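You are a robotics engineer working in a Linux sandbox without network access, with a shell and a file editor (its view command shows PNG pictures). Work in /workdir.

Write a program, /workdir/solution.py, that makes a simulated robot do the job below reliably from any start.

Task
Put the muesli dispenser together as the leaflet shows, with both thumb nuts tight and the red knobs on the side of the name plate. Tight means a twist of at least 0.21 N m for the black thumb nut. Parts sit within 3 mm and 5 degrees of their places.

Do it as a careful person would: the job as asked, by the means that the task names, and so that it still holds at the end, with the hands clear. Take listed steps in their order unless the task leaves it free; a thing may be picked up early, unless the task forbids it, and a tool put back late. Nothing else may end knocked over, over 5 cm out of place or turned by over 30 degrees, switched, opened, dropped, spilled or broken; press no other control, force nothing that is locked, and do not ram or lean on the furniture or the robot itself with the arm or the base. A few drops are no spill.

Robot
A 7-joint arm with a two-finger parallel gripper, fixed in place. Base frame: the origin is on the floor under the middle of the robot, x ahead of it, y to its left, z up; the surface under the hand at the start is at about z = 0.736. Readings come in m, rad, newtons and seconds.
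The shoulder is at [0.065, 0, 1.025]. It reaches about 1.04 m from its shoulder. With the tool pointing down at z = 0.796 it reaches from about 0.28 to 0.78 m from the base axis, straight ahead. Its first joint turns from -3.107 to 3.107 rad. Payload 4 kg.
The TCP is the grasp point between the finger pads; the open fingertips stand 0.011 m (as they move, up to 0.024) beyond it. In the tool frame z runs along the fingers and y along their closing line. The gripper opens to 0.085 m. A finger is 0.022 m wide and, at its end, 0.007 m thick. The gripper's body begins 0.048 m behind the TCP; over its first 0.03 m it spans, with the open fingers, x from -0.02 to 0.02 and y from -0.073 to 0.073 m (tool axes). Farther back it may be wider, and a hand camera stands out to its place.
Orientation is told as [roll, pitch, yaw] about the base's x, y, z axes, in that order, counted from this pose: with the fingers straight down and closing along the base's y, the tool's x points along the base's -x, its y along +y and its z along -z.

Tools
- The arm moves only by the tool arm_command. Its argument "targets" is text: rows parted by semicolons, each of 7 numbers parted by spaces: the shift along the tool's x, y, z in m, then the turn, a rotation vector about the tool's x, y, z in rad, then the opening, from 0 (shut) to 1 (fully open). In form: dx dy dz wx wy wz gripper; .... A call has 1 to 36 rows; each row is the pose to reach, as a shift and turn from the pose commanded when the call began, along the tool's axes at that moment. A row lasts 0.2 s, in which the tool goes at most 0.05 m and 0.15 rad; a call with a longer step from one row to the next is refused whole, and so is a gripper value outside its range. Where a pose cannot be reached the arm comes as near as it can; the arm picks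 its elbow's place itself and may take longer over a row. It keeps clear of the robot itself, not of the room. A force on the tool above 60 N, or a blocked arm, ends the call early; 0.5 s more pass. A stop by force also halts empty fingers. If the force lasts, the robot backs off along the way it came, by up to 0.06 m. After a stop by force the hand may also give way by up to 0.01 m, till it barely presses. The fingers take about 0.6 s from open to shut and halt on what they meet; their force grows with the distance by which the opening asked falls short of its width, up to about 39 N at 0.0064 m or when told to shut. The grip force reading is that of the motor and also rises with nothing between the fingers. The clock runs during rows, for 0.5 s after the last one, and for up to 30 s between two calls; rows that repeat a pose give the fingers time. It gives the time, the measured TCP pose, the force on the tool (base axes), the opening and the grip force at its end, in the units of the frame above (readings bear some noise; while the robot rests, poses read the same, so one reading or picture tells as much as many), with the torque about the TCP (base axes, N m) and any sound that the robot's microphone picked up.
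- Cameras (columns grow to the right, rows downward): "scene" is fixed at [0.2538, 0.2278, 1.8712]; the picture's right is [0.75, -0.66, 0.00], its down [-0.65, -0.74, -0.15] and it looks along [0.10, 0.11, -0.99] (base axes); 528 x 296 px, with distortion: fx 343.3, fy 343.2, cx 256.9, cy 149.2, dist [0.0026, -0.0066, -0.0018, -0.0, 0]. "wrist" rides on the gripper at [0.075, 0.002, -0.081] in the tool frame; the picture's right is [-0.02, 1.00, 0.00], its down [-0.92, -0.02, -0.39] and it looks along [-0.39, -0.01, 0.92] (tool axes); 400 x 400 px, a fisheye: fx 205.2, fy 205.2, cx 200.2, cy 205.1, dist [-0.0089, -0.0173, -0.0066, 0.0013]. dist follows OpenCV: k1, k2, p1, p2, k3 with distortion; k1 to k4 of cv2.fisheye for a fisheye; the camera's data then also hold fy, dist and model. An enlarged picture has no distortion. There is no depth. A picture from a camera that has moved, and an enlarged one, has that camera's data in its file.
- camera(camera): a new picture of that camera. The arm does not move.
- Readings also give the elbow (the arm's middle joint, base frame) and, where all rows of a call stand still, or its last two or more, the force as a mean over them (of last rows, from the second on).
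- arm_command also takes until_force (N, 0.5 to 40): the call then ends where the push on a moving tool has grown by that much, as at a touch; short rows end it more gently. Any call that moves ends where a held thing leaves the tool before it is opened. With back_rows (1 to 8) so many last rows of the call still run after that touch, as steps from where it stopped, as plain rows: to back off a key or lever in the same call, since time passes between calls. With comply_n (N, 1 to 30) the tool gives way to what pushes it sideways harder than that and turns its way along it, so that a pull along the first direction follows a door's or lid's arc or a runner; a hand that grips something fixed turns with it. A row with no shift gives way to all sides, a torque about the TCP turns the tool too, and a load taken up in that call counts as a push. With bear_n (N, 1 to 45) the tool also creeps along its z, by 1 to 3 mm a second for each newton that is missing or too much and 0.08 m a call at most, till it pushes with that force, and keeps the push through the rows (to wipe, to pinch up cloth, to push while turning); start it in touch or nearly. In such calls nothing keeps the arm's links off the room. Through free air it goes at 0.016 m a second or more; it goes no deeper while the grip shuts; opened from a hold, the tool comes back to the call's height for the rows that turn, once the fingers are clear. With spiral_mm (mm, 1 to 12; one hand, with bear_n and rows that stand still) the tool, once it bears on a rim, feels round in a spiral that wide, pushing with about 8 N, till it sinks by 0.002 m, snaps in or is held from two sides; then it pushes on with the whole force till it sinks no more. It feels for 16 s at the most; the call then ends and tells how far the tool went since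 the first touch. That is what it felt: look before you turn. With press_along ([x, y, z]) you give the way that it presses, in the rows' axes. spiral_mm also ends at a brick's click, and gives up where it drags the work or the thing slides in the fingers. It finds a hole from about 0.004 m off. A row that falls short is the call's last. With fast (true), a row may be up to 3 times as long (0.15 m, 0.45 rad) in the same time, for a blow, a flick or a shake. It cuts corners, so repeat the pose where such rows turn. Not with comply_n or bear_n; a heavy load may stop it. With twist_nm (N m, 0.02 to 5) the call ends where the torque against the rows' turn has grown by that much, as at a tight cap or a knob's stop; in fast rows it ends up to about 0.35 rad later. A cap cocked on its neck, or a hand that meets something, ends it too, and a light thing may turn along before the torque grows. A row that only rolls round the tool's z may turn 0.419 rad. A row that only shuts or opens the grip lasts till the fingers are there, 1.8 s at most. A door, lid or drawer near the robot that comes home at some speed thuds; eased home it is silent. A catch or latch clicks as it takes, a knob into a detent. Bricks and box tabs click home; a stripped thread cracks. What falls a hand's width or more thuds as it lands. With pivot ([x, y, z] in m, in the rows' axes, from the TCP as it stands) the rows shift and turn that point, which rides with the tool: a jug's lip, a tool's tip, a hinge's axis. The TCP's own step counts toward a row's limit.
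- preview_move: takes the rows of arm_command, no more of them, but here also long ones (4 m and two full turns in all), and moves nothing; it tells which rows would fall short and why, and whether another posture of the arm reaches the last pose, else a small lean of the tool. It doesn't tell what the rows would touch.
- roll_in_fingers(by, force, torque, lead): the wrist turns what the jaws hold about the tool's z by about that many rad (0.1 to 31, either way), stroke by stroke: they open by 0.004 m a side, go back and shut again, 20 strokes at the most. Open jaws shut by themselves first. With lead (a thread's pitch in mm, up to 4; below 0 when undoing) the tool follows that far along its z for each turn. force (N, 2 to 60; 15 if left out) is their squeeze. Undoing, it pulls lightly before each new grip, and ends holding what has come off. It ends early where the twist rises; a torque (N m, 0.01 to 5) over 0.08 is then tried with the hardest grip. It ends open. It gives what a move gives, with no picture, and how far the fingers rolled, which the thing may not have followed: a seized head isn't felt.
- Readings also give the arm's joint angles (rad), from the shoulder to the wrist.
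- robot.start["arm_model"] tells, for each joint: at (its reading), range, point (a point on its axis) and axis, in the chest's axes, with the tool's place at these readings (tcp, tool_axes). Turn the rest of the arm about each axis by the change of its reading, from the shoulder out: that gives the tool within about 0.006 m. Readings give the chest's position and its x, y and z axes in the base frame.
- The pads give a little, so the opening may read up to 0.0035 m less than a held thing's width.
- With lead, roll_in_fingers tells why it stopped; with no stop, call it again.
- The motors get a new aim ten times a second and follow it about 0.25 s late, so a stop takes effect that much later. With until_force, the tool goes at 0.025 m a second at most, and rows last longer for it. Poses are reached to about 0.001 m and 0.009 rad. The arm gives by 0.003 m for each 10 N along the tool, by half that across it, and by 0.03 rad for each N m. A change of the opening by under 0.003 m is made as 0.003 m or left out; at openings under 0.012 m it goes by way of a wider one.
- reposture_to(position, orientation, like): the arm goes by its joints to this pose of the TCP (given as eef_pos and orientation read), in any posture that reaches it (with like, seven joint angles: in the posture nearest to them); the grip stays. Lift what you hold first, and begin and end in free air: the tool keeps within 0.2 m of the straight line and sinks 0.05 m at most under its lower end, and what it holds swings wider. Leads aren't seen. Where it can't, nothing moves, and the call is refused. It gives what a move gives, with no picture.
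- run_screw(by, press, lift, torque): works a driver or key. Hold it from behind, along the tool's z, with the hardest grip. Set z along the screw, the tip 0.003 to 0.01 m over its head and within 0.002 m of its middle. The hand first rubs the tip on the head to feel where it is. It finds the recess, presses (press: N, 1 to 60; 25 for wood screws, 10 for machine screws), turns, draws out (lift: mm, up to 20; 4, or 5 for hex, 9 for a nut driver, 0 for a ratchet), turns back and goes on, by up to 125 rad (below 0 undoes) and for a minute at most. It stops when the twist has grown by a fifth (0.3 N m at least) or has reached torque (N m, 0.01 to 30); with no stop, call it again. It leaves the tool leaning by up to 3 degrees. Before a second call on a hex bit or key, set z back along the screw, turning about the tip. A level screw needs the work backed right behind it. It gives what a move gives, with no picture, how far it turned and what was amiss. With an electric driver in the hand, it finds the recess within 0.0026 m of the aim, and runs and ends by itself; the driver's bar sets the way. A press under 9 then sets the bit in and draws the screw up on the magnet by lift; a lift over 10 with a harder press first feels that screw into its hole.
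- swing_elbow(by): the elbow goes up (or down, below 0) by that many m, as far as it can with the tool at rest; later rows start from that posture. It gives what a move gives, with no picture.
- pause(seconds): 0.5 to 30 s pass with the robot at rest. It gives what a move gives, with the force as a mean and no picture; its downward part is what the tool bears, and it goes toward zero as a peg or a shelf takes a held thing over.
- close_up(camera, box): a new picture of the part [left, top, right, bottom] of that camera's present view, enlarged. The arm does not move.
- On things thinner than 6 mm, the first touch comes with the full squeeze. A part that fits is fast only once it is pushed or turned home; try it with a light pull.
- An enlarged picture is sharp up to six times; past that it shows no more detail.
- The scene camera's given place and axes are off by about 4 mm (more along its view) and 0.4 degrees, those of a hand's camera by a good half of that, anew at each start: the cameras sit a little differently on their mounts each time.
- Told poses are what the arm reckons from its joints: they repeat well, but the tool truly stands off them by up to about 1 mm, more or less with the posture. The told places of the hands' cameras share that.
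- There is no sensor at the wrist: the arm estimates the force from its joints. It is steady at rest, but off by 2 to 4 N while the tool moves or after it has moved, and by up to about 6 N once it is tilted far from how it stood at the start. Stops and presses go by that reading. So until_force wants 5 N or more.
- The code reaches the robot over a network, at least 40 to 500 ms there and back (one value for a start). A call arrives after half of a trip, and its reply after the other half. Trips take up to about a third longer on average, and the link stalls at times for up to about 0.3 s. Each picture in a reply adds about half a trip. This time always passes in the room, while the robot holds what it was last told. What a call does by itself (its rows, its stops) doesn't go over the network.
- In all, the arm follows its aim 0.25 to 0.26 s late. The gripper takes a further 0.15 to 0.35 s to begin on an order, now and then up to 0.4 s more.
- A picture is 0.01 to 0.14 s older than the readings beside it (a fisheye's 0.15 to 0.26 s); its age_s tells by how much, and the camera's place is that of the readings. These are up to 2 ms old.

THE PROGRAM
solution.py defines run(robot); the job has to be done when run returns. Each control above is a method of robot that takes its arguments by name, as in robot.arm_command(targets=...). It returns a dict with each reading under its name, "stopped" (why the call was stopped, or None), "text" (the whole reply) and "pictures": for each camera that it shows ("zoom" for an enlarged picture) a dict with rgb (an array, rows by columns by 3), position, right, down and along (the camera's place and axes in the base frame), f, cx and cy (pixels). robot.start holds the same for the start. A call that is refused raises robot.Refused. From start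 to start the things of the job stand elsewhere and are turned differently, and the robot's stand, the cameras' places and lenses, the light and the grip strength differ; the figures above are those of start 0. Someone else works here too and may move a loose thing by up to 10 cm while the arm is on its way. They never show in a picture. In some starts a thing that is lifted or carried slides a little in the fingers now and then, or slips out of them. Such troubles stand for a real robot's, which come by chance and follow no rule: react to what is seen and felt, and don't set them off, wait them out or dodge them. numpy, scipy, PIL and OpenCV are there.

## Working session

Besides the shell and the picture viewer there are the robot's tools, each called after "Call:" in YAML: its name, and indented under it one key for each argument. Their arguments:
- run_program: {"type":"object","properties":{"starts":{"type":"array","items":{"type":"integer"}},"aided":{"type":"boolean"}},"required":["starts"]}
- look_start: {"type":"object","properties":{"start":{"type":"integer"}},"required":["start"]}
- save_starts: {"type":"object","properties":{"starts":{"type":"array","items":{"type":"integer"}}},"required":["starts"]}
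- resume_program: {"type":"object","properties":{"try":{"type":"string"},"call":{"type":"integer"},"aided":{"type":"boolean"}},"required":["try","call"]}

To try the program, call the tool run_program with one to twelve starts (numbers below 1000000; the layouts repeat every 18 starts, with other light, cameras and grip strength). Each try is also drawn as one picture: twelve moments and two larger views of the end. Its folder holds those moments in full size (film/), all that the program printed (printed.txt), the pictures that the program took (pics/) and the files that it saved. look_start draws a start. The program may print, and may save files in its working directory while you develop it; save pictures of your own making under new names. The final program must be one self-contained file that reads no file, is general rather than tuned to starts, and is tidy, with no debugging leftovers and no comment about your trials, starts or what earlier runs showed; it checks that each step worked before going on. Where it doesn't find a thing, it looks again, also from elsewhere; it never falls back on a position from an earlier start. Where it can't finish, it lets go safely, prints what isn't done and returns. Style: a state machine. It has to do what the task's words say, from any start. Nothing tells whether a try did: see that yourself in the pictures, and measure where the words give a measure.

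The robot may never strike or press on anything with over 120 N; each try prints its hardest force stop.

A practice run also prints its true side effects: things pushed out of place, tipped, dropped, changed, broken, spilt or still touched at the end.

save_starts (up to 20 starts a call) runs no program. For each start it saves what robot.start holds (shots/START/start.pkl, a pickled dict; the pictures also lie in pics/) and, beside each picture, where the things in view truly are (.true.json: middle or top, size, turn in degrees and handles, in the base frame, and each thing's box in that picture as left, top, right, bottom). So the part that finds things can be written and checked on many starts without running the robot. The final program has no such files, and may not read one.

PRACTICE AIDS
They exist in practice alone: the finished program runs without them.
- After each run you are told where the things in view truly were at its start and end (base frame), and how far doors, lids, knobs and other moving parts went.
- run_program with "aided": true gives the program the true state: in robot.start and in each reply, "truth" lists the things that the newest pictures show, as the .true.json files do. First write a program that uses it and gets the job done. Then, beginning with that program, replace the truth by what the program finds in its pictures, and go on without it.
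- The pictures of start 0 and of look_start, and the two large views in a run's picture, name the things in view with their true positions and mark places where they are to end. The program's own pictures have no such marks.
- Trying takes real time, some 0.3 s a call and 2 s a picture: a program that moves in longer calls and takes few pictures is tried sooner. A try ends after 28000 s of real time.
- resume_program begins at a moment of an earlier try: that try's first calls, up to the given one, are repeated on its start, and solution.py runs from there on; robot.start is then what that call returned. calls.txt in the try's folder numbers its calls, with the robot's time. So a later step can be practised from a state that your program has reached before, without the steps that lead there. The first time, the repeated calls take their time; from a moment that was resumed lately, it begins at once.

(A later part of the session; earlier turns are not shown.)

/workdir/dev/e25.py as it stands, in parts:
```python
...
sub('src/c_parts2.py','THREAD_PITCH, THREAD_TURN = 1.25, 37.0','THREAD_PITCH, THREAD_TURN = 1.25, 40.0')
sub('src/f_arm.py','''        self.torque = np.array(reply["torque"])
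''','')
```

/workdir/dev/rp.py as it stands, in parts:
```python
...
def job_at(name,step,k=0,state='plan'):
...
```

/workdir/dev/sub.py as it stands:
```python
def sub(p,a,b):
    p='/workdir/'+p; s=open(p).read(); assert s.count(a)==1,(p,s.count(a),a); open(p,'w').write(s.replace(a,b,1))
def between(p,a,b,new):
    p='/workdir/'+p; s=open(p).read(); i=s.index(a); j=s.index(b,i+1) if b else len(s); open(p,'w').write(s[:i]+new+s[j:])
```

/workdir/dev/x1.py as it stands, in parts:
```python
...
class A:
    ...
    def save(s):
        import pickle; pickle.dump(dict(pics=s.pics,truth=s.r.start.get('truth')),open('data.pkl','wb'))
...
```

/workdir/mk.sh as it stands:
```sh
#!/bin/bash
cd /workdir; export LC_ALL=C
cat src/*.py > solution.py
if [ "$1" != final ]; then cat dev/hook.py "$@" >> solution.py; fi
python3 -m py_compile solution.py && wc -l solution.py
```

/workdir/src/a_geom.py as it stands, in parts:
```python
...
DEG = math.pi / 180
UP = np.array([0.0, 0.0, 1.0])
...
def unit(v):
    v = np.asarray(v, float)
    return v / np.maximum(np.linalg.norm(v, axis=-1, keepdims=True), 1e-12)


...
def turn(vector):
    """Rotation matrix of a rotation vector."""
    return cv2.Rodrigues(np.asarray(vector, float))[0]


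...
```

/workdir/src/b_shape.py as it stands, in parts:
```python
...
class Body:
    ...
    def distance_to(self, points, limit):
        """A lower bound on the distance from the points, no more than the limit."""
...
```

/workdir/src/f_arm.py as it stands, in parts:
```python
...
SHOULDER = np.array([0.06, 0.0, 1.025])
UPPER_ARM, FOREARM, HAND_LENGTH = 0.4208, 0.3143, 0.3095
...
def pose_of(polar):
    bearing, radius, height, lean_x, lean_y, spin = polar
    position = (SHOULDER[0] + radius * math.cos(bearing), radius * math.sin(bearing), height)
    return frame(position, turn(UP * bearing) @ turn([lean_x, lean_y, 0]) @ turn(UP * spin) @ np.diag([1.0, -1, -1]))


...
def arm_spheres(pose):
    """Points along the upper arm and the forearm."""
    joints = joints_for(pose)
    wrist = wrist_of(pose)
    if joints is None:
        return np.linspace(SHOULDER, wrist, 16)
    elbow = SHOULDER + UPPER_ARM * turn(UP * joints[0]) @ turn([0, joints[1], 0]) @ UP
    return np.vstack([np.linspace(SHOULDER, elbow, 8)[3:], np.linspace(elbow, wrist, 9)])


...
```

View /workdir/runs/035_start312/film.png

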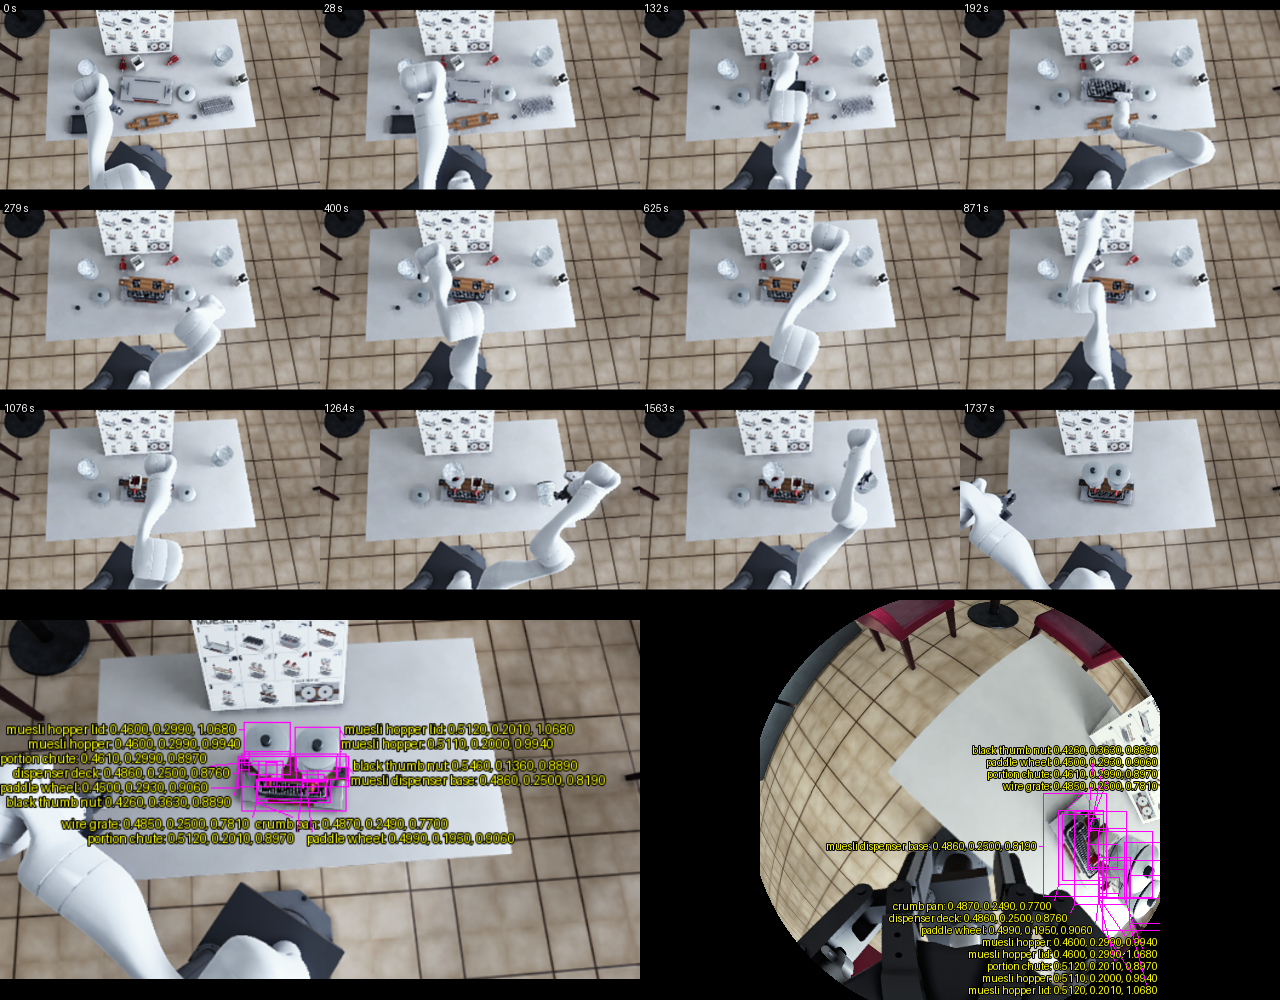

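```bash
cd /workdir && ./mk.sh final && cd dev && cat > a312.py <<'EOF'
from rp import *
j=job_at('035_start312','right hopper',0)
for z in (0.896,0.88,0.86,0.806):
    t=pose_of([-7*DEG,0.604,0.806,-60*DEG,-7*DEG,-83*DEG]); t[:3,3]=(0.662,-0.013,z)
    print(z,'%.3f'%(j.room.stand.distance_to(arm_spheres(t),0.2)-0.055),end='; ')
print()
EOF
cat > e36.py <<'EOF'
from sub import sub
sub('src/f_arm.py','''    """Points along the upper arm and the forearm."""
''','''    """Points along the upper arm and the forearm. The arm picks its elbow's place itself, so that may lie to either side."""
''')
sub('src/f_arm.py','''    elbow = SHOULDER + UPPER_ARM * turn(UP * joints[0]) @ turn([0, joints[1], 0]) @ UP
    return np.vstack([np.linspace(SHOULDER, elbow, 8)[3:], np.linspace(elbow, wrist, 9)])
''','''    upper = UPPER_ARM * turn(UP * joints[0]) @ turn([0, joints[1], 0]) @ UP
    elbows = SHOULDER + np.array([turn(unit(wrist - SHOULDER) * swing) @ upper for swing in (-0.6, 0, 0.6)])
    return np.vstack([np.linspace(SHOULDER, elbows, 8)[3:], np.linspace(elbows, wrist, 9)]).reshape(-1, 3)
''')
EOF
python3 a312.py; (timeout 200 python3 mc3.py 3 hopper > ../tmp/o1 & timeout 200 python3 mc3.py 2 chute lid > ../tmp/o2; wait); cat ../tmp/o1 ../tmp/o2; python3 e36.py; python3 a312.py; (timeout 250 python3 mc3.py 3 hopper > ../tmp/o1 & timeout 250 python3 mc3.py 2 chute lid > ../tmp/o2; wait); cat ../tmp/o1 ../tmp/o2
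```

```text
2398 solution.py
0.896 0.034; 0.88 0.034; 0.86 0.027; 0.806 0.017; 
chute (0,90,0):D=2 (0,90,0):ouD=7 (0,90,0):ruD=1 (0,90,0):uD=4 (90,0,0):D=1 (90,0,0):ouD=3 (90,0,0):souD=1 (90,0,0):uD=6 (180,0,0):ouD=9 t143
0.896 0.004; 0.88 -0.007; 0.86 -0.019; 0.806 -0.041; 
hopper (62.4,0,0):X116=1 (62.4,0,0):X137=1 (62.4,0,0):ouD=5 (62.4,0,0):uD=14 (90,0,0):ouD=5 (90,0,0):srouD=1 (90,0,0):uD=11 (180,0,0):ou3D=1 (180,0,0):ouD=12 t196
chute (0,90,0):D=2 (0,90,0):ouD=7 (0,90,0):ruD=1 (0,90,0):uD=4 (90,0,0):D=1 (90,0,0):ouD=3 (90,0,0):souD=1 (90,0,0):uD=6 (180,0,0):ouD=9 t151
```

```bash
cd /workdir && ./mk.sh final && python3 -c "import solution" && cp solution.py tmp/solution_036.py && grep -n -i "truth\|open(\|pickle\|hook" solution.py
```

```text
2399 solution.py
```

Call:
run_program:
  starts: [321,322,323,324,325,326,327,328,329,330,331,332]

```text
start 321: the program ran to its end; ended at 1269 s after 596 calls; force stops 0; side effects: none; picture: runs/036_start321/film.png
truly, at the start (base frame, m): muesli dispenser base middle [0.38, 0.429, 0.807], turned -36.0 degrees; crumb pan middle [0.007, 0.512, 0.747], turned -44.0 degrees; wire grate middle [0.591, 0.033, 0.754], turned 131.0 degrees; dispenser deck middle [0.255, 0.287, 0.743], turned 137.0 degrees; portion chute middle [0.363, 0.636, 0.781], turned 85.0 degrees; paddle wheel middle [-0.111, 0.678, 0.756], turned -4.0 degrees; muesli hopper middle [0.127, 0.805, 0.802], turned 122.0 degrees; muesli hopper lid middle [0.178, 0.626, 0.755], turned -144.0 degrees; portion chute middle [0.468, 0.505, 0.781], turned -39.0 degrees; paddle wheel middle [0.739, 0.136, 0.756], turned -127.0 degrees; muesli hopper middle [0.726, 0.354, 0.802], turned -23.0 degrees; muesli hopper lid middle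 [0.498, 0.201, 0.755], turned -65.0 degrees; black thumb nut middle [0.092, 0.645, 0.746], turned 125.0 degrees; black thumb nut middle [0.408, 0.147, 0.746], turned 48.0 degrees
truly, at the end (base frame, m): muesli dispenser base middle [0.379, 0.429, 0.807], turned -36.0 degrees; crumb pan middle [0.38, 0.428, 0.76], turned 143.0 degrees; wire grate middle [0.38, 0.43, 0.77], turned 144.0 degrees; dispenser deck middle [0.38, 0.428, 0.864], turned 143.0 degrees; portion chute middle [0.423, 0.396, 0.884], turned 143.0 degrees; paddle wheel middle [0.329, 0.45, 0.893], turned -37.0 degrees; muesli hopper middle [0.422, 0.396, 0.979], turned 104.0 degrees; muesli hopper lid middle [0.336, 0.46, 1.051], turned -153.0 degrees; portion chute middle [0.336, 0.461, 0.884], turned -37.0 degrees; paddle wheel middle [0.415, 0.386, 0.893], turned -37.0 degrees; muesli hopper middle [0.336, 0.46, 0.979], turned -17.0 degrees; muesli hopper lid middle [0.423, 0.396, 1.051], turned -40.0 degrees; black thumb nut middle [0.279, 0.503, 0.876], turned -61.0 degrees; black thumb nut middle [0.48, 0.354, 0.876], turned -67.0 degrees
The dispenser is put together.

start 322: the program ran to its end; ended at 1629 s after 642 calls; force stops 0; side effects: none; picture: runs/036_start322/film.png
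truly, at the start (base frame, m): muesli dispenser base middle [0.375, 0.383, 0.801], turned -43.0 degrees; crumb pan middle [0.067, 0.449, 0.741], turned 155.0 degrees; wire grate middle [0.569, 0.036, 0.747], turned -40.0 degrees; dispenser deck middle [0.28, 0.273, 0.737], turned -39.0 degrees; portion chute middle [-0.055, 0.564, 0.774], turned 28.0 degrees; paddle wheel middle [0.315, 0.666, 0.75], turned 87.0 degrees; muesli hopper middle [0.196, 0.737, 0.795], turned 19.0 degrees; muesli hopper lid middle [0.235, 0.546, 0.749], turned -28.0 degrees; portion chute middle [0.5, 0.502, 0.774], turned -137.0 degrees; paddle wheel middle [0.845, 0.191, 0.75], turned 49.0 degrees; muesli hopper middle [0.721, 0.088, 0.795], turned -144.0 degrees; muesli hopper lid middle [0.557, 0.197, 0.749], turned -57.0 degrees; black thumb nut middle [0.138, 0.627, 0.74], turned 52.0 degrees; black thumb nut middle [0.434, 0.108, 0.74], turned -85.0 degrees
truly, at the end (base frame, m): muesli dispenser base middle [0.374, 0.382, 0.801], turned -43.0 degrees; crumb pan middle [0.373, 0.381, 0.754], turned 137.0 degrees; wire grate middle [0.373, 0.382, 0.764], turned -43.0 degrees; dispenser deck middle [0.373, 0.382, 0.857], turned -43.0 degrees; portion chute middle [0.334, 0.418, 0.877], turned -44.0 degrees; paddle wheel middle [0.326, 0.409, 0.886], turned -44.0 degrees; muesli hopper middle [0.414, 0.346, 0.972], turned 6.0 degrees; muesli hopper lid middle [0.334, 0.418, 1.044], turned -39.0 degrees; portion chute middle [0.413, 0.346, 0.877], turned 137.0 degrees; paddle wheel middle [0.404, 0.337, 0.886], turned -43.0 degrees; muesli hopper middle [0.335, 0.418, 0.972], turned -112.0 degrees; muesli hopper lid middle [0.414, 0.345, 1.044], turned -23.0 degrees; black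 thumb nut middle [0.283, 0.467, 0.869], turned 99.0 degrees; black thumb nut middle [0.465, 0.297, 0.869], turned 10.0 degrees
The dispenser is put together.

start 323: the program ran to its end; ended at 1494 s after 721 calls; force stops 0; side effects: none; picture: runs/036_start323/film.png
truly, at the start (base frame, m): muesli dispenser base middle [0.496, 0.062, 0.818], turned -79.0 degrees; crumb pan middle [0.271, 0.315, 0.756], turned -79.0 degrees; wire grate middle [0.394, -0.295, 0.763], turned 99.0 degrees; dispenser deck middle [0.355, -0.009, 0.752], turned -92.0 degrees; portion chute middle [0.605, 0.225, 0.791], turned -11.0 degrees; paddle wheel middle [0.387, 0.477, 0.765], turned 66.0 degrees; muesli hopper middle [0.574, 0.474, 0.812], turned -90.0 degrees; muesli hopper lid middle [0.406, 0.317, 0.765], turned -85.0 degrees; portion chute middle [0.668, -0.095, 0.791], turned 76.0 degrees; paddle wheel middle [0.574, -0.318, 0.765], turned 35.0 degrees; muesli hopper middle [0.68, -0.195, 0.812], turned 24.0 degrees; muesli hopper lid middle [0.526, -0.162, 0.765], turned 178.0 degrees; black thumb nut middle [0.305, 0.499, 0.755], turned 73.0 degrees; black thumb nut middle [0.617, -0.389, 0.755], turned -119.0 degrees
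truly, at the end (base frame, m): muesli dispenser base middle [0.496, 0.062, 0.818], turned -78.0 degrees; crumb pan middle [0.496, 0.062, 0.77], turned 102.0 degrees; wire grate middle [0.497, 0.062, 0.78], turned 101.0 degrees; dispenser deck middle [0.496, 0.062, 0.876], turned -79.0 degrees; portion chute middle [0.485, 0.116, 0.897], turned -79.0 degrees; paddle wheel middle [0.472, 0.113, 0.906], turned -79.0 degrees; muesli hopper middle [0.507, 0.007, 0.995], turned 51.0 degrees; muesli hopper lid middle [0.485, 0.116, 1.069], turned -118.0 degrees; portion chute middle [0.507, 0.007, 0.897], turned -79.0 degrees; paddle wheel middle [0.494, 0.005, 0.906], turned -79.0 degrees; muesli hopper middle [0.485, 0.117, 0.995], turned 66.0 degrees; muesli hopper lid middle [0.507, 0.007, 1.069], turned -142.0 degrees; black thumb nut middle [0.522, -0.064, 0.889], turned -36.0 degrees; black thumb nut middle [0.47, 0.188, 0.889], turned -144.0 degrees
bring: stopped in row 9: the held thing left the tool; the commanded pose is now the measured one
The dispenser is put together.

start 324: the program ran to its end; ended at 1462 s after 681 calls; force stops 0; side effects: none; picture: runs/036_start324/film.png
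truly, at the start (base frame, m): muesli dispenser base middle [0.434, 0.416, 0.81], turned -33.0 degrees; crumb pan middle [0.097, 0.465, 0.745], turned -49.0 degrees; wire grate middle [0.521, 0.098, 0.752], turned -58.0 degrees; dispenser deck middle [0.334, 0.282, 0.741], turned 160.0 degrees; portion chute middle [0.324, 0.624, 0.781], turned -127.0 degrees; paddle wheel middle [0.055, 0.697, 0.754], turned -166.0 degrees; muesli hopper middle [0.216, 0.684, 0.804], turned -48.0 degrees; muesli hopper lid middle [0.201, 0.55, 0.754], turned -2.0 degrees; portion chute middle [0.683, 0.059, 0.781], turned -175.0 degrees; paddle wheel middle [0.56, 0.211, 0.754], turned -144.0 degrees; muesli hopper middle [0.8, 0.356, 0.804], turned 71.0 degrees; muesli hopper lid middle [0.727, 0.189, 0.754], turned 24.0 degrees; black thumb nut middle [0.154, 0.764, 0.744], turned 10.0 degrees; black thumb nut middle [0.446, 0.047, 0.744], turned -69.0 degrees
truly, at the end (base frame, m): muesli dispenser base middle [0.433, 0.416, 0.81], turned -33.0 degrees; crumb pan middle [0.434, 0.415, 0.759], turned 147.0 degrees; wire grate middle [0.433, 0.416, 0.77], turned -33.0 degrees; dispenser deck middle [0.433, 0.415, 0.87], turned 147.0 degrees; portion chute middle [0.385, 0.447, 0.892], turned 147.0 degrees; paddle wheel middle [0.474, 0.372, 0.901], turned -33.0 degrees; muesli hopper middle [0.384, 0.447, 0.994], turned -112.0 degrees; muesli hopper lid middle [0.384, 0.446, 1.072], turned -15.0 degrees; portion chute middle [0.482, 0.383, 0.892], turned 147.0 degrees; paddle wheel middle [0.377, 0.436, 0.901], turned -33.0 degrees; muesli hopper middle [0.482, 0.384, 0.994], turned 2.0 degrees; muesli hopper lid middle [0.482, 0.383, 1.072], turned 47.0 degrees; black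 thumb nut middle [0.546, 0.342, 0.883], turned -104.0 degrees; black thumb nut middle [0.321, 0.489, 0.883], turned 175.0 degrees
approach: the chute is not where it was
approach: the wheel is not where it was
The dispenser is put together.

start 325: the program ran to its end; ended at 1426 s after 631 calls; force stops 0; side effects: none; picture: runs/036_start325/film.png
truly, at the start (base frame, m): muesli dispenser base middle [0.602, 0.315, 0.819], turned 31.0 degrees; crumb pan middle [0.231, 0.412, 0.756], turned -56.0 degrees; wire grate middle [0.694, -0.062, 0.762], turned -51.0 degrees; dispenser deck middle [0.411, 0.195, 0.752], turned -49.0 degrees; portion chute middle [0.421, 0.425, 0.791], turned -147.0 degrees; paddle wheel middle [0.076, 0.602, 0.765], turned -68.0 degrees; muesli hopper middle [0.472, 0.543, 0.813], turned -89.0 degrees; muesli hopper lid middle [0.322, 0.548, 0.764], turned -147.0 degrees; portion chute middle [0.806, 0.276, 0.791], turned -70.0 degrees; paddle wheel middle [0.772, 0.078, 0.765], turned -52.0 degrees; muesli hopper middle [0.877, 0.143, 0.813], turned 96.0 degrees; muesli hopper lid middle [0.674, 0.177, 0.764], turned -36.0 degrees; black thumb nut middle [0.185, 0.645, 0.755], turned 96.0 degrees; black thumb nut middle [0.577, 0.061, 0.755], turned 110.0 degrees
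truly, at the end (base frame, m): muesli dispenser base middle [0.602, 0.315, 0.819], turned 31.0 degrees; crumb pan middle [0.601, 0.315, 0.769], turned -149.0 degrees; wire grate middle [0.602, 0.315, 0.78], turned -150.0 degrees; dispenser deck middle [0.602, 0.315, 0.879], turned 31.0 degrees; portion chute middle [0.553, 0.286, 0.901], turned 31.0 degrees; paddle wheel middle [0.658, 0.333, 0.909], turned 31.0 degrees; muesli hopper middle [0.554, 0.287, 1.001], turned -133.0 degrees; muesli hopper lid middle [0.651, 0.344, 1.077], turned -154.0 degrees; portion chute middle [0.651, 0.344, 0.901], turned -149.0 degrees; paddle wheel middle [0.559, 0.275, 0.909], turned 31.0 degrees; muesli hopper middle [0.65, 0.344, 1.001], turned 78.0 degrees; muesli hopper lid middle [0.552, 0.286, 1.077], turned -20.0 degrees; black thumb nut middle [0.716, 0.383, 0.892], turned -37.0 degrees; black thumb nut middle [0.488, 0.247, 0.892], turned 81.0 degrees
The dispenser is put together.

start 326: the program ran to its end; ended at 1318 s after 647 calls; force stops 0; side effects: none; picture: runs/036_start326/film.png
truly, at the start (base frame, m): muesli dispenser base middle [0.57, 0.038, 0.813], turned -103.0 degrees; crumb pan middle [0.45, 0.322, 0.751], turned -105.0 degrees; wire grate middle [0.371, -0.254, 0.758], turned -86.0 degrees; dispenser deck middle [0.418, 0.037, 0.747], turned -95.0 degrees; portion chute middle [0.716, 0.034, 0.785], turned 5.0 degrees; paddle wheel middle [0.573, 0.387, 0.76], turned 5.0 degrees; muesli hopper middle [0.716, 0.23, 0.808], turned 161.0 degrees; muesli hopper lid middle [0.589, 0.253, 0.76], turned -108.0 degrees; portion chute middle [0.709, -0.136, 0.785], turned -140.0 degrees; paddle wheel middle [0.598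, -0.507, 0.76], turned 113.0 degrees; muesli hopper middle [0.641, -0.251, 0.808], turned -115.0 degrees; muesli hopper lid middle [0.484, -0.258, 0.76], turned 11.0 degrees; black thumb nut middle [0.713, 0.399, 0.75], turned 121.0 degrees; black thumb nut middle [0.529, -0.376, 0.75], turned 56.0 degrees
truly, at the end (base frame, m): muesli dispenser base middle [0.569, 0.038, 0.813], turned -103.0 degrees; crumb pan middle [0.569, 0.037, 0.764], turned -102.0 degrees; wire grate middle [0.57, 0.038, 0.775], turned 77.0 degrees; dispenser deck middle [0.569, 0.037, 0.872], turned -103.0 degrees; portion chute middle [0.556, -0.017, 0.893], turned 77.0 degrees; paddle wheel middle [0.569, 0.096, 0.902], turned -103.0 degrees; muesli hopper middle [0.557, -0.017, 0.991], turned 165.0 degrees; muesli hopper lid middle [0.557, -0.017, 1.066], turned -137.0 degrees; portion chute middle [0.582, 0.092, 0.893], turned -103.0 degrees; paddle wheel middle [0.544, -0.013, 0.902], turned -103.0 degrees; muesli hopper middle [0.582, 0.091, 0.991], turned -82.0 degrees; muesli hopper lid middle [0.582, 0.091, 1.066], turned 44.0 degrees; black thumb nut middle [0.54, -0.089, 0.884], turned -12.0 degrees; black thumb nut middle [0.598, 0.164, 0.884], turned -13.0 degrees
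lift: stopped in row 7: the held thing left the tool; the commanded pose is now the measured one
approach: the lid is not where it was
The dispenser is put together.

start 327: the program ran to its end; ended at 1196 s after 601 calls; force stops 0; side effects: none; picture: runs/036_start327/film.png
truly, at the start (base frame, m): muesli dispenser base middle [0.636, 0.243, 0.819], turned -86.0 degrees; crumb pan middle [0.286, 0.353, 0.757], turned -66.0 degrees; wire grate middle [0.568, -0.138, 0.764], turned -57.0 degrees; dispenser deck middle [0.465, 0.116, 0.754], turned -77.0 degrees; portion chute middle [0.248, 0.616, 0.791], turned -79.0 degrees; paddle wheel middle [0.527, 0.494, 0.766], turned 39.0 degrees; muesli hopper middle [0.434, 0.697, 0.813], turned 120.0 degrees; muesli hopper lid middle [0.425, 0.428, 0.766], turned -61.0 degrees; portion chute middle [0.688, -0.244, 0.791], turned 43.0 degrees; paddle wheel middle [0.731, -0.144, 0.766], turned -33.0 degrees; muesli hopper middle [0.815, 0.105, 0.813], turned -50.0 degrees; muesli hopper lid middle [0.919, -0.18, 0.766], turned 179.0 degrees; black thumb nut middle [0.443, 0.569, 0.756], turned 117.0 degrees; black thumb nut middle [0.669, 0.011, 0.756], turned 69.0 degrees
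truly, at the end (base frame, m): muesli dispenser base middle [0.635, 0.243, 0.819], turned -86.0 degrees; crumb pan middle [0.635, 0.242, 0.771], turned -86.0 degrees; wire grate middle [0.635, 0.243, 0.781], turned -86.0 degrees; dispenser deck middle [0.636, 0.242, 0.877], turned -85.0 degrees; portion chute middle [0.64, 0.187, 0.898], turned -85.0 degrees; paddle wheel middle [0.627, 0.187, 0.906], turned -86.0 degrees; muesli hopper middle [0.64, 0.188, 0.994], turned 112.0 degrees; muesli hopper lid middle [0.63, 0.297, 1.068], turned -70.0 degrees; portion chute middle [0.631, 0.296, 0.898], turned 95.0 degrees; paddle wheel middle [0.618, 0.295, 0.906], turned -85.0 degrees; muesli hopper middle [0.631, 0.296, 0.994], turned -33.0 degrees; muesli hopper lid middle [0.64, 0.187, 1.068], turned -148.0 degrees; black thumb nut middle [0.646, 0.115, 0.889], turned -14.0 degrees; black thumb nut middle [0.625, 0.37, 0.889], turned -34.0 degrees
grasp: the fingers missed
The dispenser is put together.

start 328: the program ran to its end; ended at 1361 s after 619 calls; force stops 0; side effects: none; picture: runs/036_start328/film.png
truly, at the start (base frame, m): muesli dispenser base middle [0.46, -0.241, 0.816], turned -97.0 degrees; crumb pan middle [0.354, 0.087, 0.754], turned -109.0 degrees; wire grate middle [0.261, -0.562, 0.761], turned -99.0 degrees; dispenser deck middle [0.307, -0.195, 0.751], turned 78.0 degrees; portion chute middle [0.607, -0.19, 0.788], turned -176.0 degrees; paddle wheel middle [0.509, 0.279, 0.763], turned -169.0 degrees; muesli hopper middle [0.667, 0.062, 0.81], turned -14.0 degrees; muesli hopper lid middle [0.498, 0.029, 0.763], turned 71.0 degrees; portion chute middle [0.595, -0.347, 0.788], turned 138.0 degrees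; paddle wheel middle [0.397, -0.606, 0.763], turned -97.0 degrees; muesli hopper middle [0.456, -0.722, 0.81], turned 61.0 degrees; muesli hopper lid middle [0.425, -0.472, 0.763], turned -105.0 degrees; black thumb nut middle [0.613, -0.064, 0.753], turned -6.0 degrees; black thumb nut middle [0.554, -0.518, 0.753], turned -136.0 degrees
truly, at the end (base frame, m): muesli dispenser base middle [0.46, -0.241, 0.816], turned -97.0 degrees; crumb pan middle [0.46, -0.242, 0.768], turned 83.0 degrees; wire grate middle [0.46, -0.241, 0.778], turned -97.0 degrees; dispenser deck middle [0.46, -0.24, 0.874], turned 83.0 degrees; portion chute middle [0.467, -0.186, 0.895], turned -97.0 degrees; paddle wheel middle [0.441, -0.293, 0.903], turned -97.0 degrees; muesli hopper middle [0.466, -0.187, 0.991], turned -21.0 degrees; muesli hopper lid middle [0.467, -0.187, 1.065], turned 54.0 degrees; portion chute middle [0.453, -0.295, 0.895], turned 83.0 degrees; paddle wheel middle [0.454, -0.185, 0.903], turned -97.0 degrees; muesli hopper middle [0.453, -0.296, 0.991], turned 7.0 degrees; muesli hopper lid middle [0.453, -0.296, 1.065], turned -91.0 degrees; black thumb nut middle [0.475, -0.114, 0.886], turned -57.0 degrees; black thumb nut middle [0.444, -0.368, 0.886], turned -168.0 degrees
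The dispenser is put together.

start 329: the program ran to its end; ended at 1229 s after 589 calls; force stops 0; side effects: none; picture: runs/036_start329/film.png
truly, at the start (base frame, m): muesli dispenser base middle [0.512, 0.026, 0.809], turned -86.0 degrees; crumb pan middle [0.276, 0.331, 0.747], turned 105.0 degrees; wire grate middle [0.412, -0.406, 0.754], turned 95.0 degrees; dispenser deck middle [0.359, -0.002, 0.743], turned -79.0 degrees; portion chute middle [0.544, 0.361, 0.781], turned 154.0 degrees; paddle wheel middle [0.4, 0.402, 0.756], turned 168.0 degrees; muesli hopper middle [0.678, 0.421, 0.803], turned -132.0 degrees; muesli hopper lid middle [0.43, 0.265, 0.756], turned -78.0 degrees; portion chute middle [0.658, -0.053, 0.781], turned -176.0 degrees; paddle wheel middle [0.518, -0.382, 0.756], turned 0.0 degrees; muesli hopper middle [0.655, -0.364, 0.803], turned 16.0 degrees; muesli hopper lid middle [0.586, -0.227, 0.756], turned -71.0 degrees; black thumb nut middle [0.6, 0.182, 0.746], turned 9.0 degrees; black thumb nut middle [0.723, -0.223, 0.746], turned -176.0 degrees
truly, at the end (base frame, m): muesli dispenser base middle [0.512, 0.026, 0.809], turned -86.0 degrees; crumb pan middle [0.511, 0.026, 0.76], turned -86.0 degrees; wire grate middle [0.511, 0.027, 0.771], turned 94.0 degrees; dispenser deck middle [0.512, 0.026, 0.867], turned -86.0 degrees; portion chute middle [0.509, 0.081, 0.888], turned 94.0 degrees; paddle wheel middle [0.503, -0.031, 0.896], turned -86.0 degrees; muesli hopper middle [0.516, -0.03, 0.984], turned -142.0 degrees; muesli hopper lid middle [0.516, -0.03, 1.059], turned -117.0 degrees; portion chute middle [0.516, -0.03, 0.888], turned -86.0 degrees; paddle wheel middle [0.494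, 0.08, 0.896], turned -86.0 degrees; muesli hopper middle [0.508, 0.081, 0.984], turned 8.0 degrees; muesli hopper lid middle [0.508, 0.081, 1.059], turned -48.0 degrees; black thumb nut middle [0.503, 0.154, 0.879], turned -171.0 degrees; black thumb nut middle [0.521, -0.102, 0.879], turned -47.0 degrees
The dispenser is put together.

start 330: the program ran to its end; ended at 1278 s after 622 calls; force stops 0; side effects: none; picture: runs/036_start330/film.png
truly, at the start (base frame, m): muesli dispenser base middle [0.487, 0.25, 0.819], turned -62.0 degrees; crumb pan middle [0.145, 0.415, 0.757], turned -56.0 degrees; wire grate middle [0.634, -0.143, 0.763], turned -45.0 degrees; dispenser deck middle [0.358, 0.12, 0.753], turned -45.0 degrees; portion chute middle [0.585, 0.377, 0.791], turned 67.0 degrees; paddle wheel middle [0.544, 0.457, 0.766], turned 122.0 degrees; muesli hopper middle [0.393, 0.573, 0.813], turned -56.0 degrees; muesli hopper lid middle [0.316, 0.457, 0.765], turned -50.0 degrees; portion chute middle [0.824, -0.172, 0.791], turned -125.0 degrees; paddle wheel middle [0.728, 0.22, 0.766], turned -107.0 degrees; muesli hopper middle [0.873, -0.012, 0.813], turned -122.0 degrees; muesli hopper lid middle [0.601, 0.044, 0.765], turned -44.0 degrees; black thumb nut middle [0.184, 0.526, 0.756], turned 148.0 degrees; black thumb nut middle [0.505, -0.064, 0.756], turned 170.0 degrees
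truly, at the end (base frame, m): muesli dispenser base middle [0.486, 0.249, 0.819], turned -63.0 degrees; crumb pan middle [0.486, 0.249, 0.77], turned -62.0 degrees; wire grate middle [0.486, 0.249, 0.781], turned -62.0 degrees; dispenser deck middle [0.485, 0.25, 0.876], turned -63.0 degrees; portion chute middle [0.459, 0.298, 0.897], turned 118.0 degrees; paddle wheel middle [0.498, 0.196, 0.906], turned -62.0 degrees; muesli hopper middle [0.459, 0.298, 0.994], turned -58.0 degrees; muesli hopper lid middle [0.459, 0.299, 1.068], turned -79.0 degrees; portion chute middle [0.51, 0.201, 0.897], turned -62.0 degrees; paddle wheel middle [0.448, 0.293, 0.906], turned -62.0 degrees; muesli hopper middle [0.51, 0.202, 0.994], turned -96.0 degrees; muesli hopper lid middle [0.511, 0.202, 1.068], turned -17.0 degrees; black thumb nut middle [0.545, 0.136, 0.889], turned 175.0 degrees; black thumb nut middle [0.427, 0.363, 0.889], turned -72.0 degrees
The dispenser is put together.

start 331: the program ran to its end; ended at 1483 s after 683 calls; force stops 0; side effects: none; picture: runs/036_start331/film.png
truly, at the start (base frame, m): muesli dispenser base middle [0.475, -0.234, 0.801], turned 80.0 degrees; crumb pan middle [0.347, 0.096, 0.741], turned -100.0 degrees; wire grate middle [0.275, -0.458, 0.748], turned -89.0 degrees; dispenser deck middle [0.321, -0.196, 0.738], turned -100.0 degrees; portion chute middle [0.67, -0.033, 0.775], turned -22.0 degrees; paddle wheel middle [0.477, 0.206, 0.75], turned 75.0 degrees; muesli hopper middle [0.743, 0.065, 0.796], turned 45.0 degrees; muesli hopper lid middle [0.554, 0.06, 0.75], turned -102.0 degrees; portion chute middle [0.578, -0.471, 0.775], turned 179.0 degrees; paddle wheel middle [0.359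, -0.649, 0.75], turned 3.0 degrees; muesli hopper middle [0.539, -0.636, 0.796], turned 131.0 degrees; muesli hopper lid middle [0.422, -0.482, 0.75], turned -102.0 degrees; black thumb nut middle [0.716, 0.177, 0.74], turned 178.0 degrees; black thumb nut middle [0.68, -0.527, 0.74], turned 173.0 degrees
truly, at the end (base frame, m): muesli dispenser base middle [0.475, -0.234, 0.801], turned 80.0 degrees; crumb pan middle [0.476, -0.234, 0.754], turned 80.0 degrees; wire grate middle [0.475, -0.234, 0.764], turned -100.0 degrees; dispenser deck middle [0.475, -0.234, 0.858], turned -100.0 degrees; portion chute middle [0.484, -0.181, 0.878], turned -100.0 degrees; muesli hopper middle [0.466, -0.288, 0.972], turned 51.0 degrees; muesli hopper lid middle [0.466, -0.287, 1.044], turned -153.0 degrees; portion chute middle [0.466, -0.287, 0.878], turned -100.0 degrees; paddle wheel middle [0.498, -0.183, 0.886], turned 80.0 degrees; muesli hopper middle [0.484, -0.181, 0.972], turned 134.0 degrees; muesli hopper lid middle [0.484, -0.182, 1.044], turned -81.0 degrees; black thumb nut middle [0.454, -0.357, 0.87], turned -16.0 degrees; black thumb nut middle [0.496, -0.111, 0.87], turned 62.0 degrees
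lift: stopped in row 6: the held thing left the tool; the commanded pose is now the measured one
lift: stopped in row 6: the held thing left the tool; the commanded pose is now the measured one
The dispenser is put together.

start 332: the program ran to its end; ended at 1330 s after 655 calls; force stops 0; side effects: none; picture: runs/036_start332/film.png
truly, at the start (base frame, m): muesli dispenser base middle [0.522, 0.229, 0.809], turned -45.0 degrees; crumb pan middle [0.233, 0.308, 0.748], turned -43.0 degrees; wire grate middle [0.615, -0.05, 0.755], turned 102.0 degrees; dispenser deck middle [0.4, 0.105, 0.745], turned 138.0 degrees; portion chute middle [0.632, 0.35, 0.782], turned 100.0 degrees; paddle wheel middle [0.235, 0.483, 0.757], turned -49.0 degrees; muesli hopper middle [0.266, 0.626, 0.803], turned -128.0 degrees; muesli hopper lid middle [0.386, 0.457, 0.757], turned -39.0 degrees; portion chute middle [0.703, 0.226, 0.782], turned -73.0 degrees; paddle wheel middle [0.754, -0.196, 0.757], turned 85.0 degrees; muesli hopper middle [0.928, -0.05, 0.803], turned -33.0 degrees; muesli hopper lid middle [0.79, 0.09, 0.757], turned -63.0 degrees; black thumb nut middle [0.481, 0.625, 0.748], turned -139.0 degrees; black thumb nut middle [0.745, -0.02, 0.748], turned -90.0 degrees
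truly, at the end (base frame, m): muesli dispenser base middle [0.52, 0.228, 0.809], turned -45.0 degrees; crumb pan middle [0.521, 0.228, 0.762], turned 135.0 degrees; wire grate middle [0.519, 0.228, 0.772], turned 135.0 degrees; dispenser deck middle [0.521, 0.228, 0.866], turned 135.0 degrees; portion chute middle [0.559, 0.19, 0.886], turned 135.0 degrees; paddle wheel middle [0.473, 0.257, 0.895], turned -45.0 degrees; muesli hopper middle [0.482, 0.267, 0.981], turned -144.0 degrees; muesli hopper lid middle [0.483, 0.267, 1.054], turned -63.0 degrees; portion chute middle [0.482, 0.266, 0.886], turned -45.0 degrees; paddle wheel middle [0.55, 0.181, 0.895], turned -45.0 degrees; muesli hopper middle [0.558, 0.19, 0.981], turned -80.0 degrees; muesli hopper lid middle [0.559, 0.19, 1.054], turned -61.0 degrees; black thumb nut middle [0.61, 0.139, 0.878], turned -178.0 degrees; black thumb nut middle [0.431, 0.316, 0.878], turned -61.0 degrees
The dispenser is put together.
```

```bash
cd /workdir && cmp solution.py tmp/solution_036.py && echo same; python3 -m py_compile solution.py && echo compiles; wc -l solution.py; grep -n -i -E "truth|open\(|pickle|imwrite|\.save\(|debug" solution.py | head; ls runs/036_start331 runs/036_start331/film
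```

```text
same
compiles
2399 solution.py
runs/036_start331:
calls.txt
film
film.png
pics
printed.txt
solution.py

runs/036_start331/film:
00_0s.png
01_38s.png
02_108s.png
03_173s.png
04_249s.png
05_346s.png
06_487s.png
07_685s.png
08_946s.png
09_1108s.png
10_1300s.png
11_1483s.png
```

View /workdir/runs/036_start331/film.png

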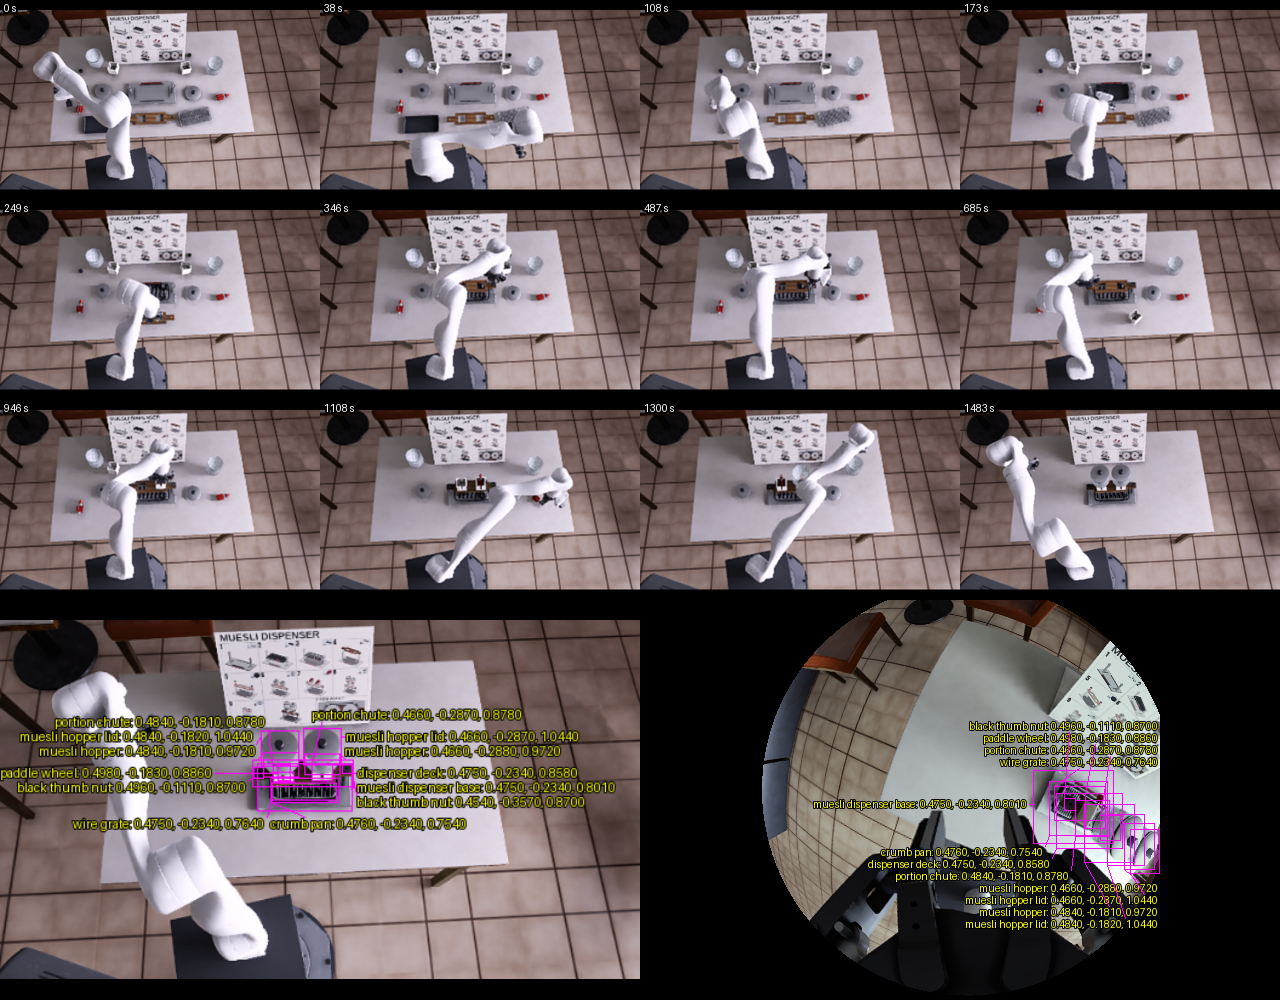

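```bash
cd /workdir && cat runs/036_start331/printed.txt | tail -40; ls runs/036_start331/pics | grep png | tail -60; grep -n -i -E "twist_nm|roll_in" runs/036_start331/calls.txt | cut -c1-200 | tail -12
```

```text
lift: stopped in row 6: the held thing left the tool; the commanded pose is now the measured one
lift: stopped in row 6: the held thing left the tool; the commanded pose is now the measured one
The dispenser is put together.
633_zoom.png
634_zoom.png
637_zoom.png
638_zoom.png
639_zoom.png
642_zoom.png
643_zoom.png
644_zoom.png
648_zoom.png
649_zoom.png
650_zoom.png
652_zoom.png
653_zoom.png
654_zoom.png
658_zoom.png
659_zoom.png
660_zoom.png
662_zoom.png
663_zoom.png
664_zoom.png
666_zoom.png
667_zoom.png
668_zoom.png
670_zoom.png
671_zoom.png
672_zoom.png
675_zoom.png
676_zoom.png
677_zoom.png
680_zoom.png
681_zoom.png
682_zoom.png
686_zoom.png
687_zoom.png
689_zoom.png
690_zoom.png
694_zoom.png
695_zoom.png
697_zoom.png
698_zoom.png
700_zoom.png
701_zoom.png
704_zoom.png
705_zoom.png
708_zoom.png
709_zoom.png
712_zoom.png
713_zoom.png
715_zoom.png
716_zoom.png
720_zoom.png
721_zoom.png
724_zoom.png
725_zoom.png
727_zoom.png
728_zoom.png
731_zoom.png
732_zoom.png
735_zoom.png
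736_zoom.png
```

```bash
cd /workdir && python3 - <<'E'
from PIL import Image, ImageDraw
import glob, os
fs = sorted(glob.glob('runs/036_start331/pics/*.png'))
fs = fs[-42:]
W=260
m = Image.new('RGB',(7*W,6*W))
for i,f in enumerate(fs):
    im = Image.open(f).convert('RGB'); im.thumbnail((W,W))
    ImageDraw.Draw(im).text((2,2),os.path.basename(f),fill=(255,255,0))
    m.paste(im,((i%7)*W,(i//7)*W))
m.save('tmp/check331.png')
E
```

```text
(no output)
```

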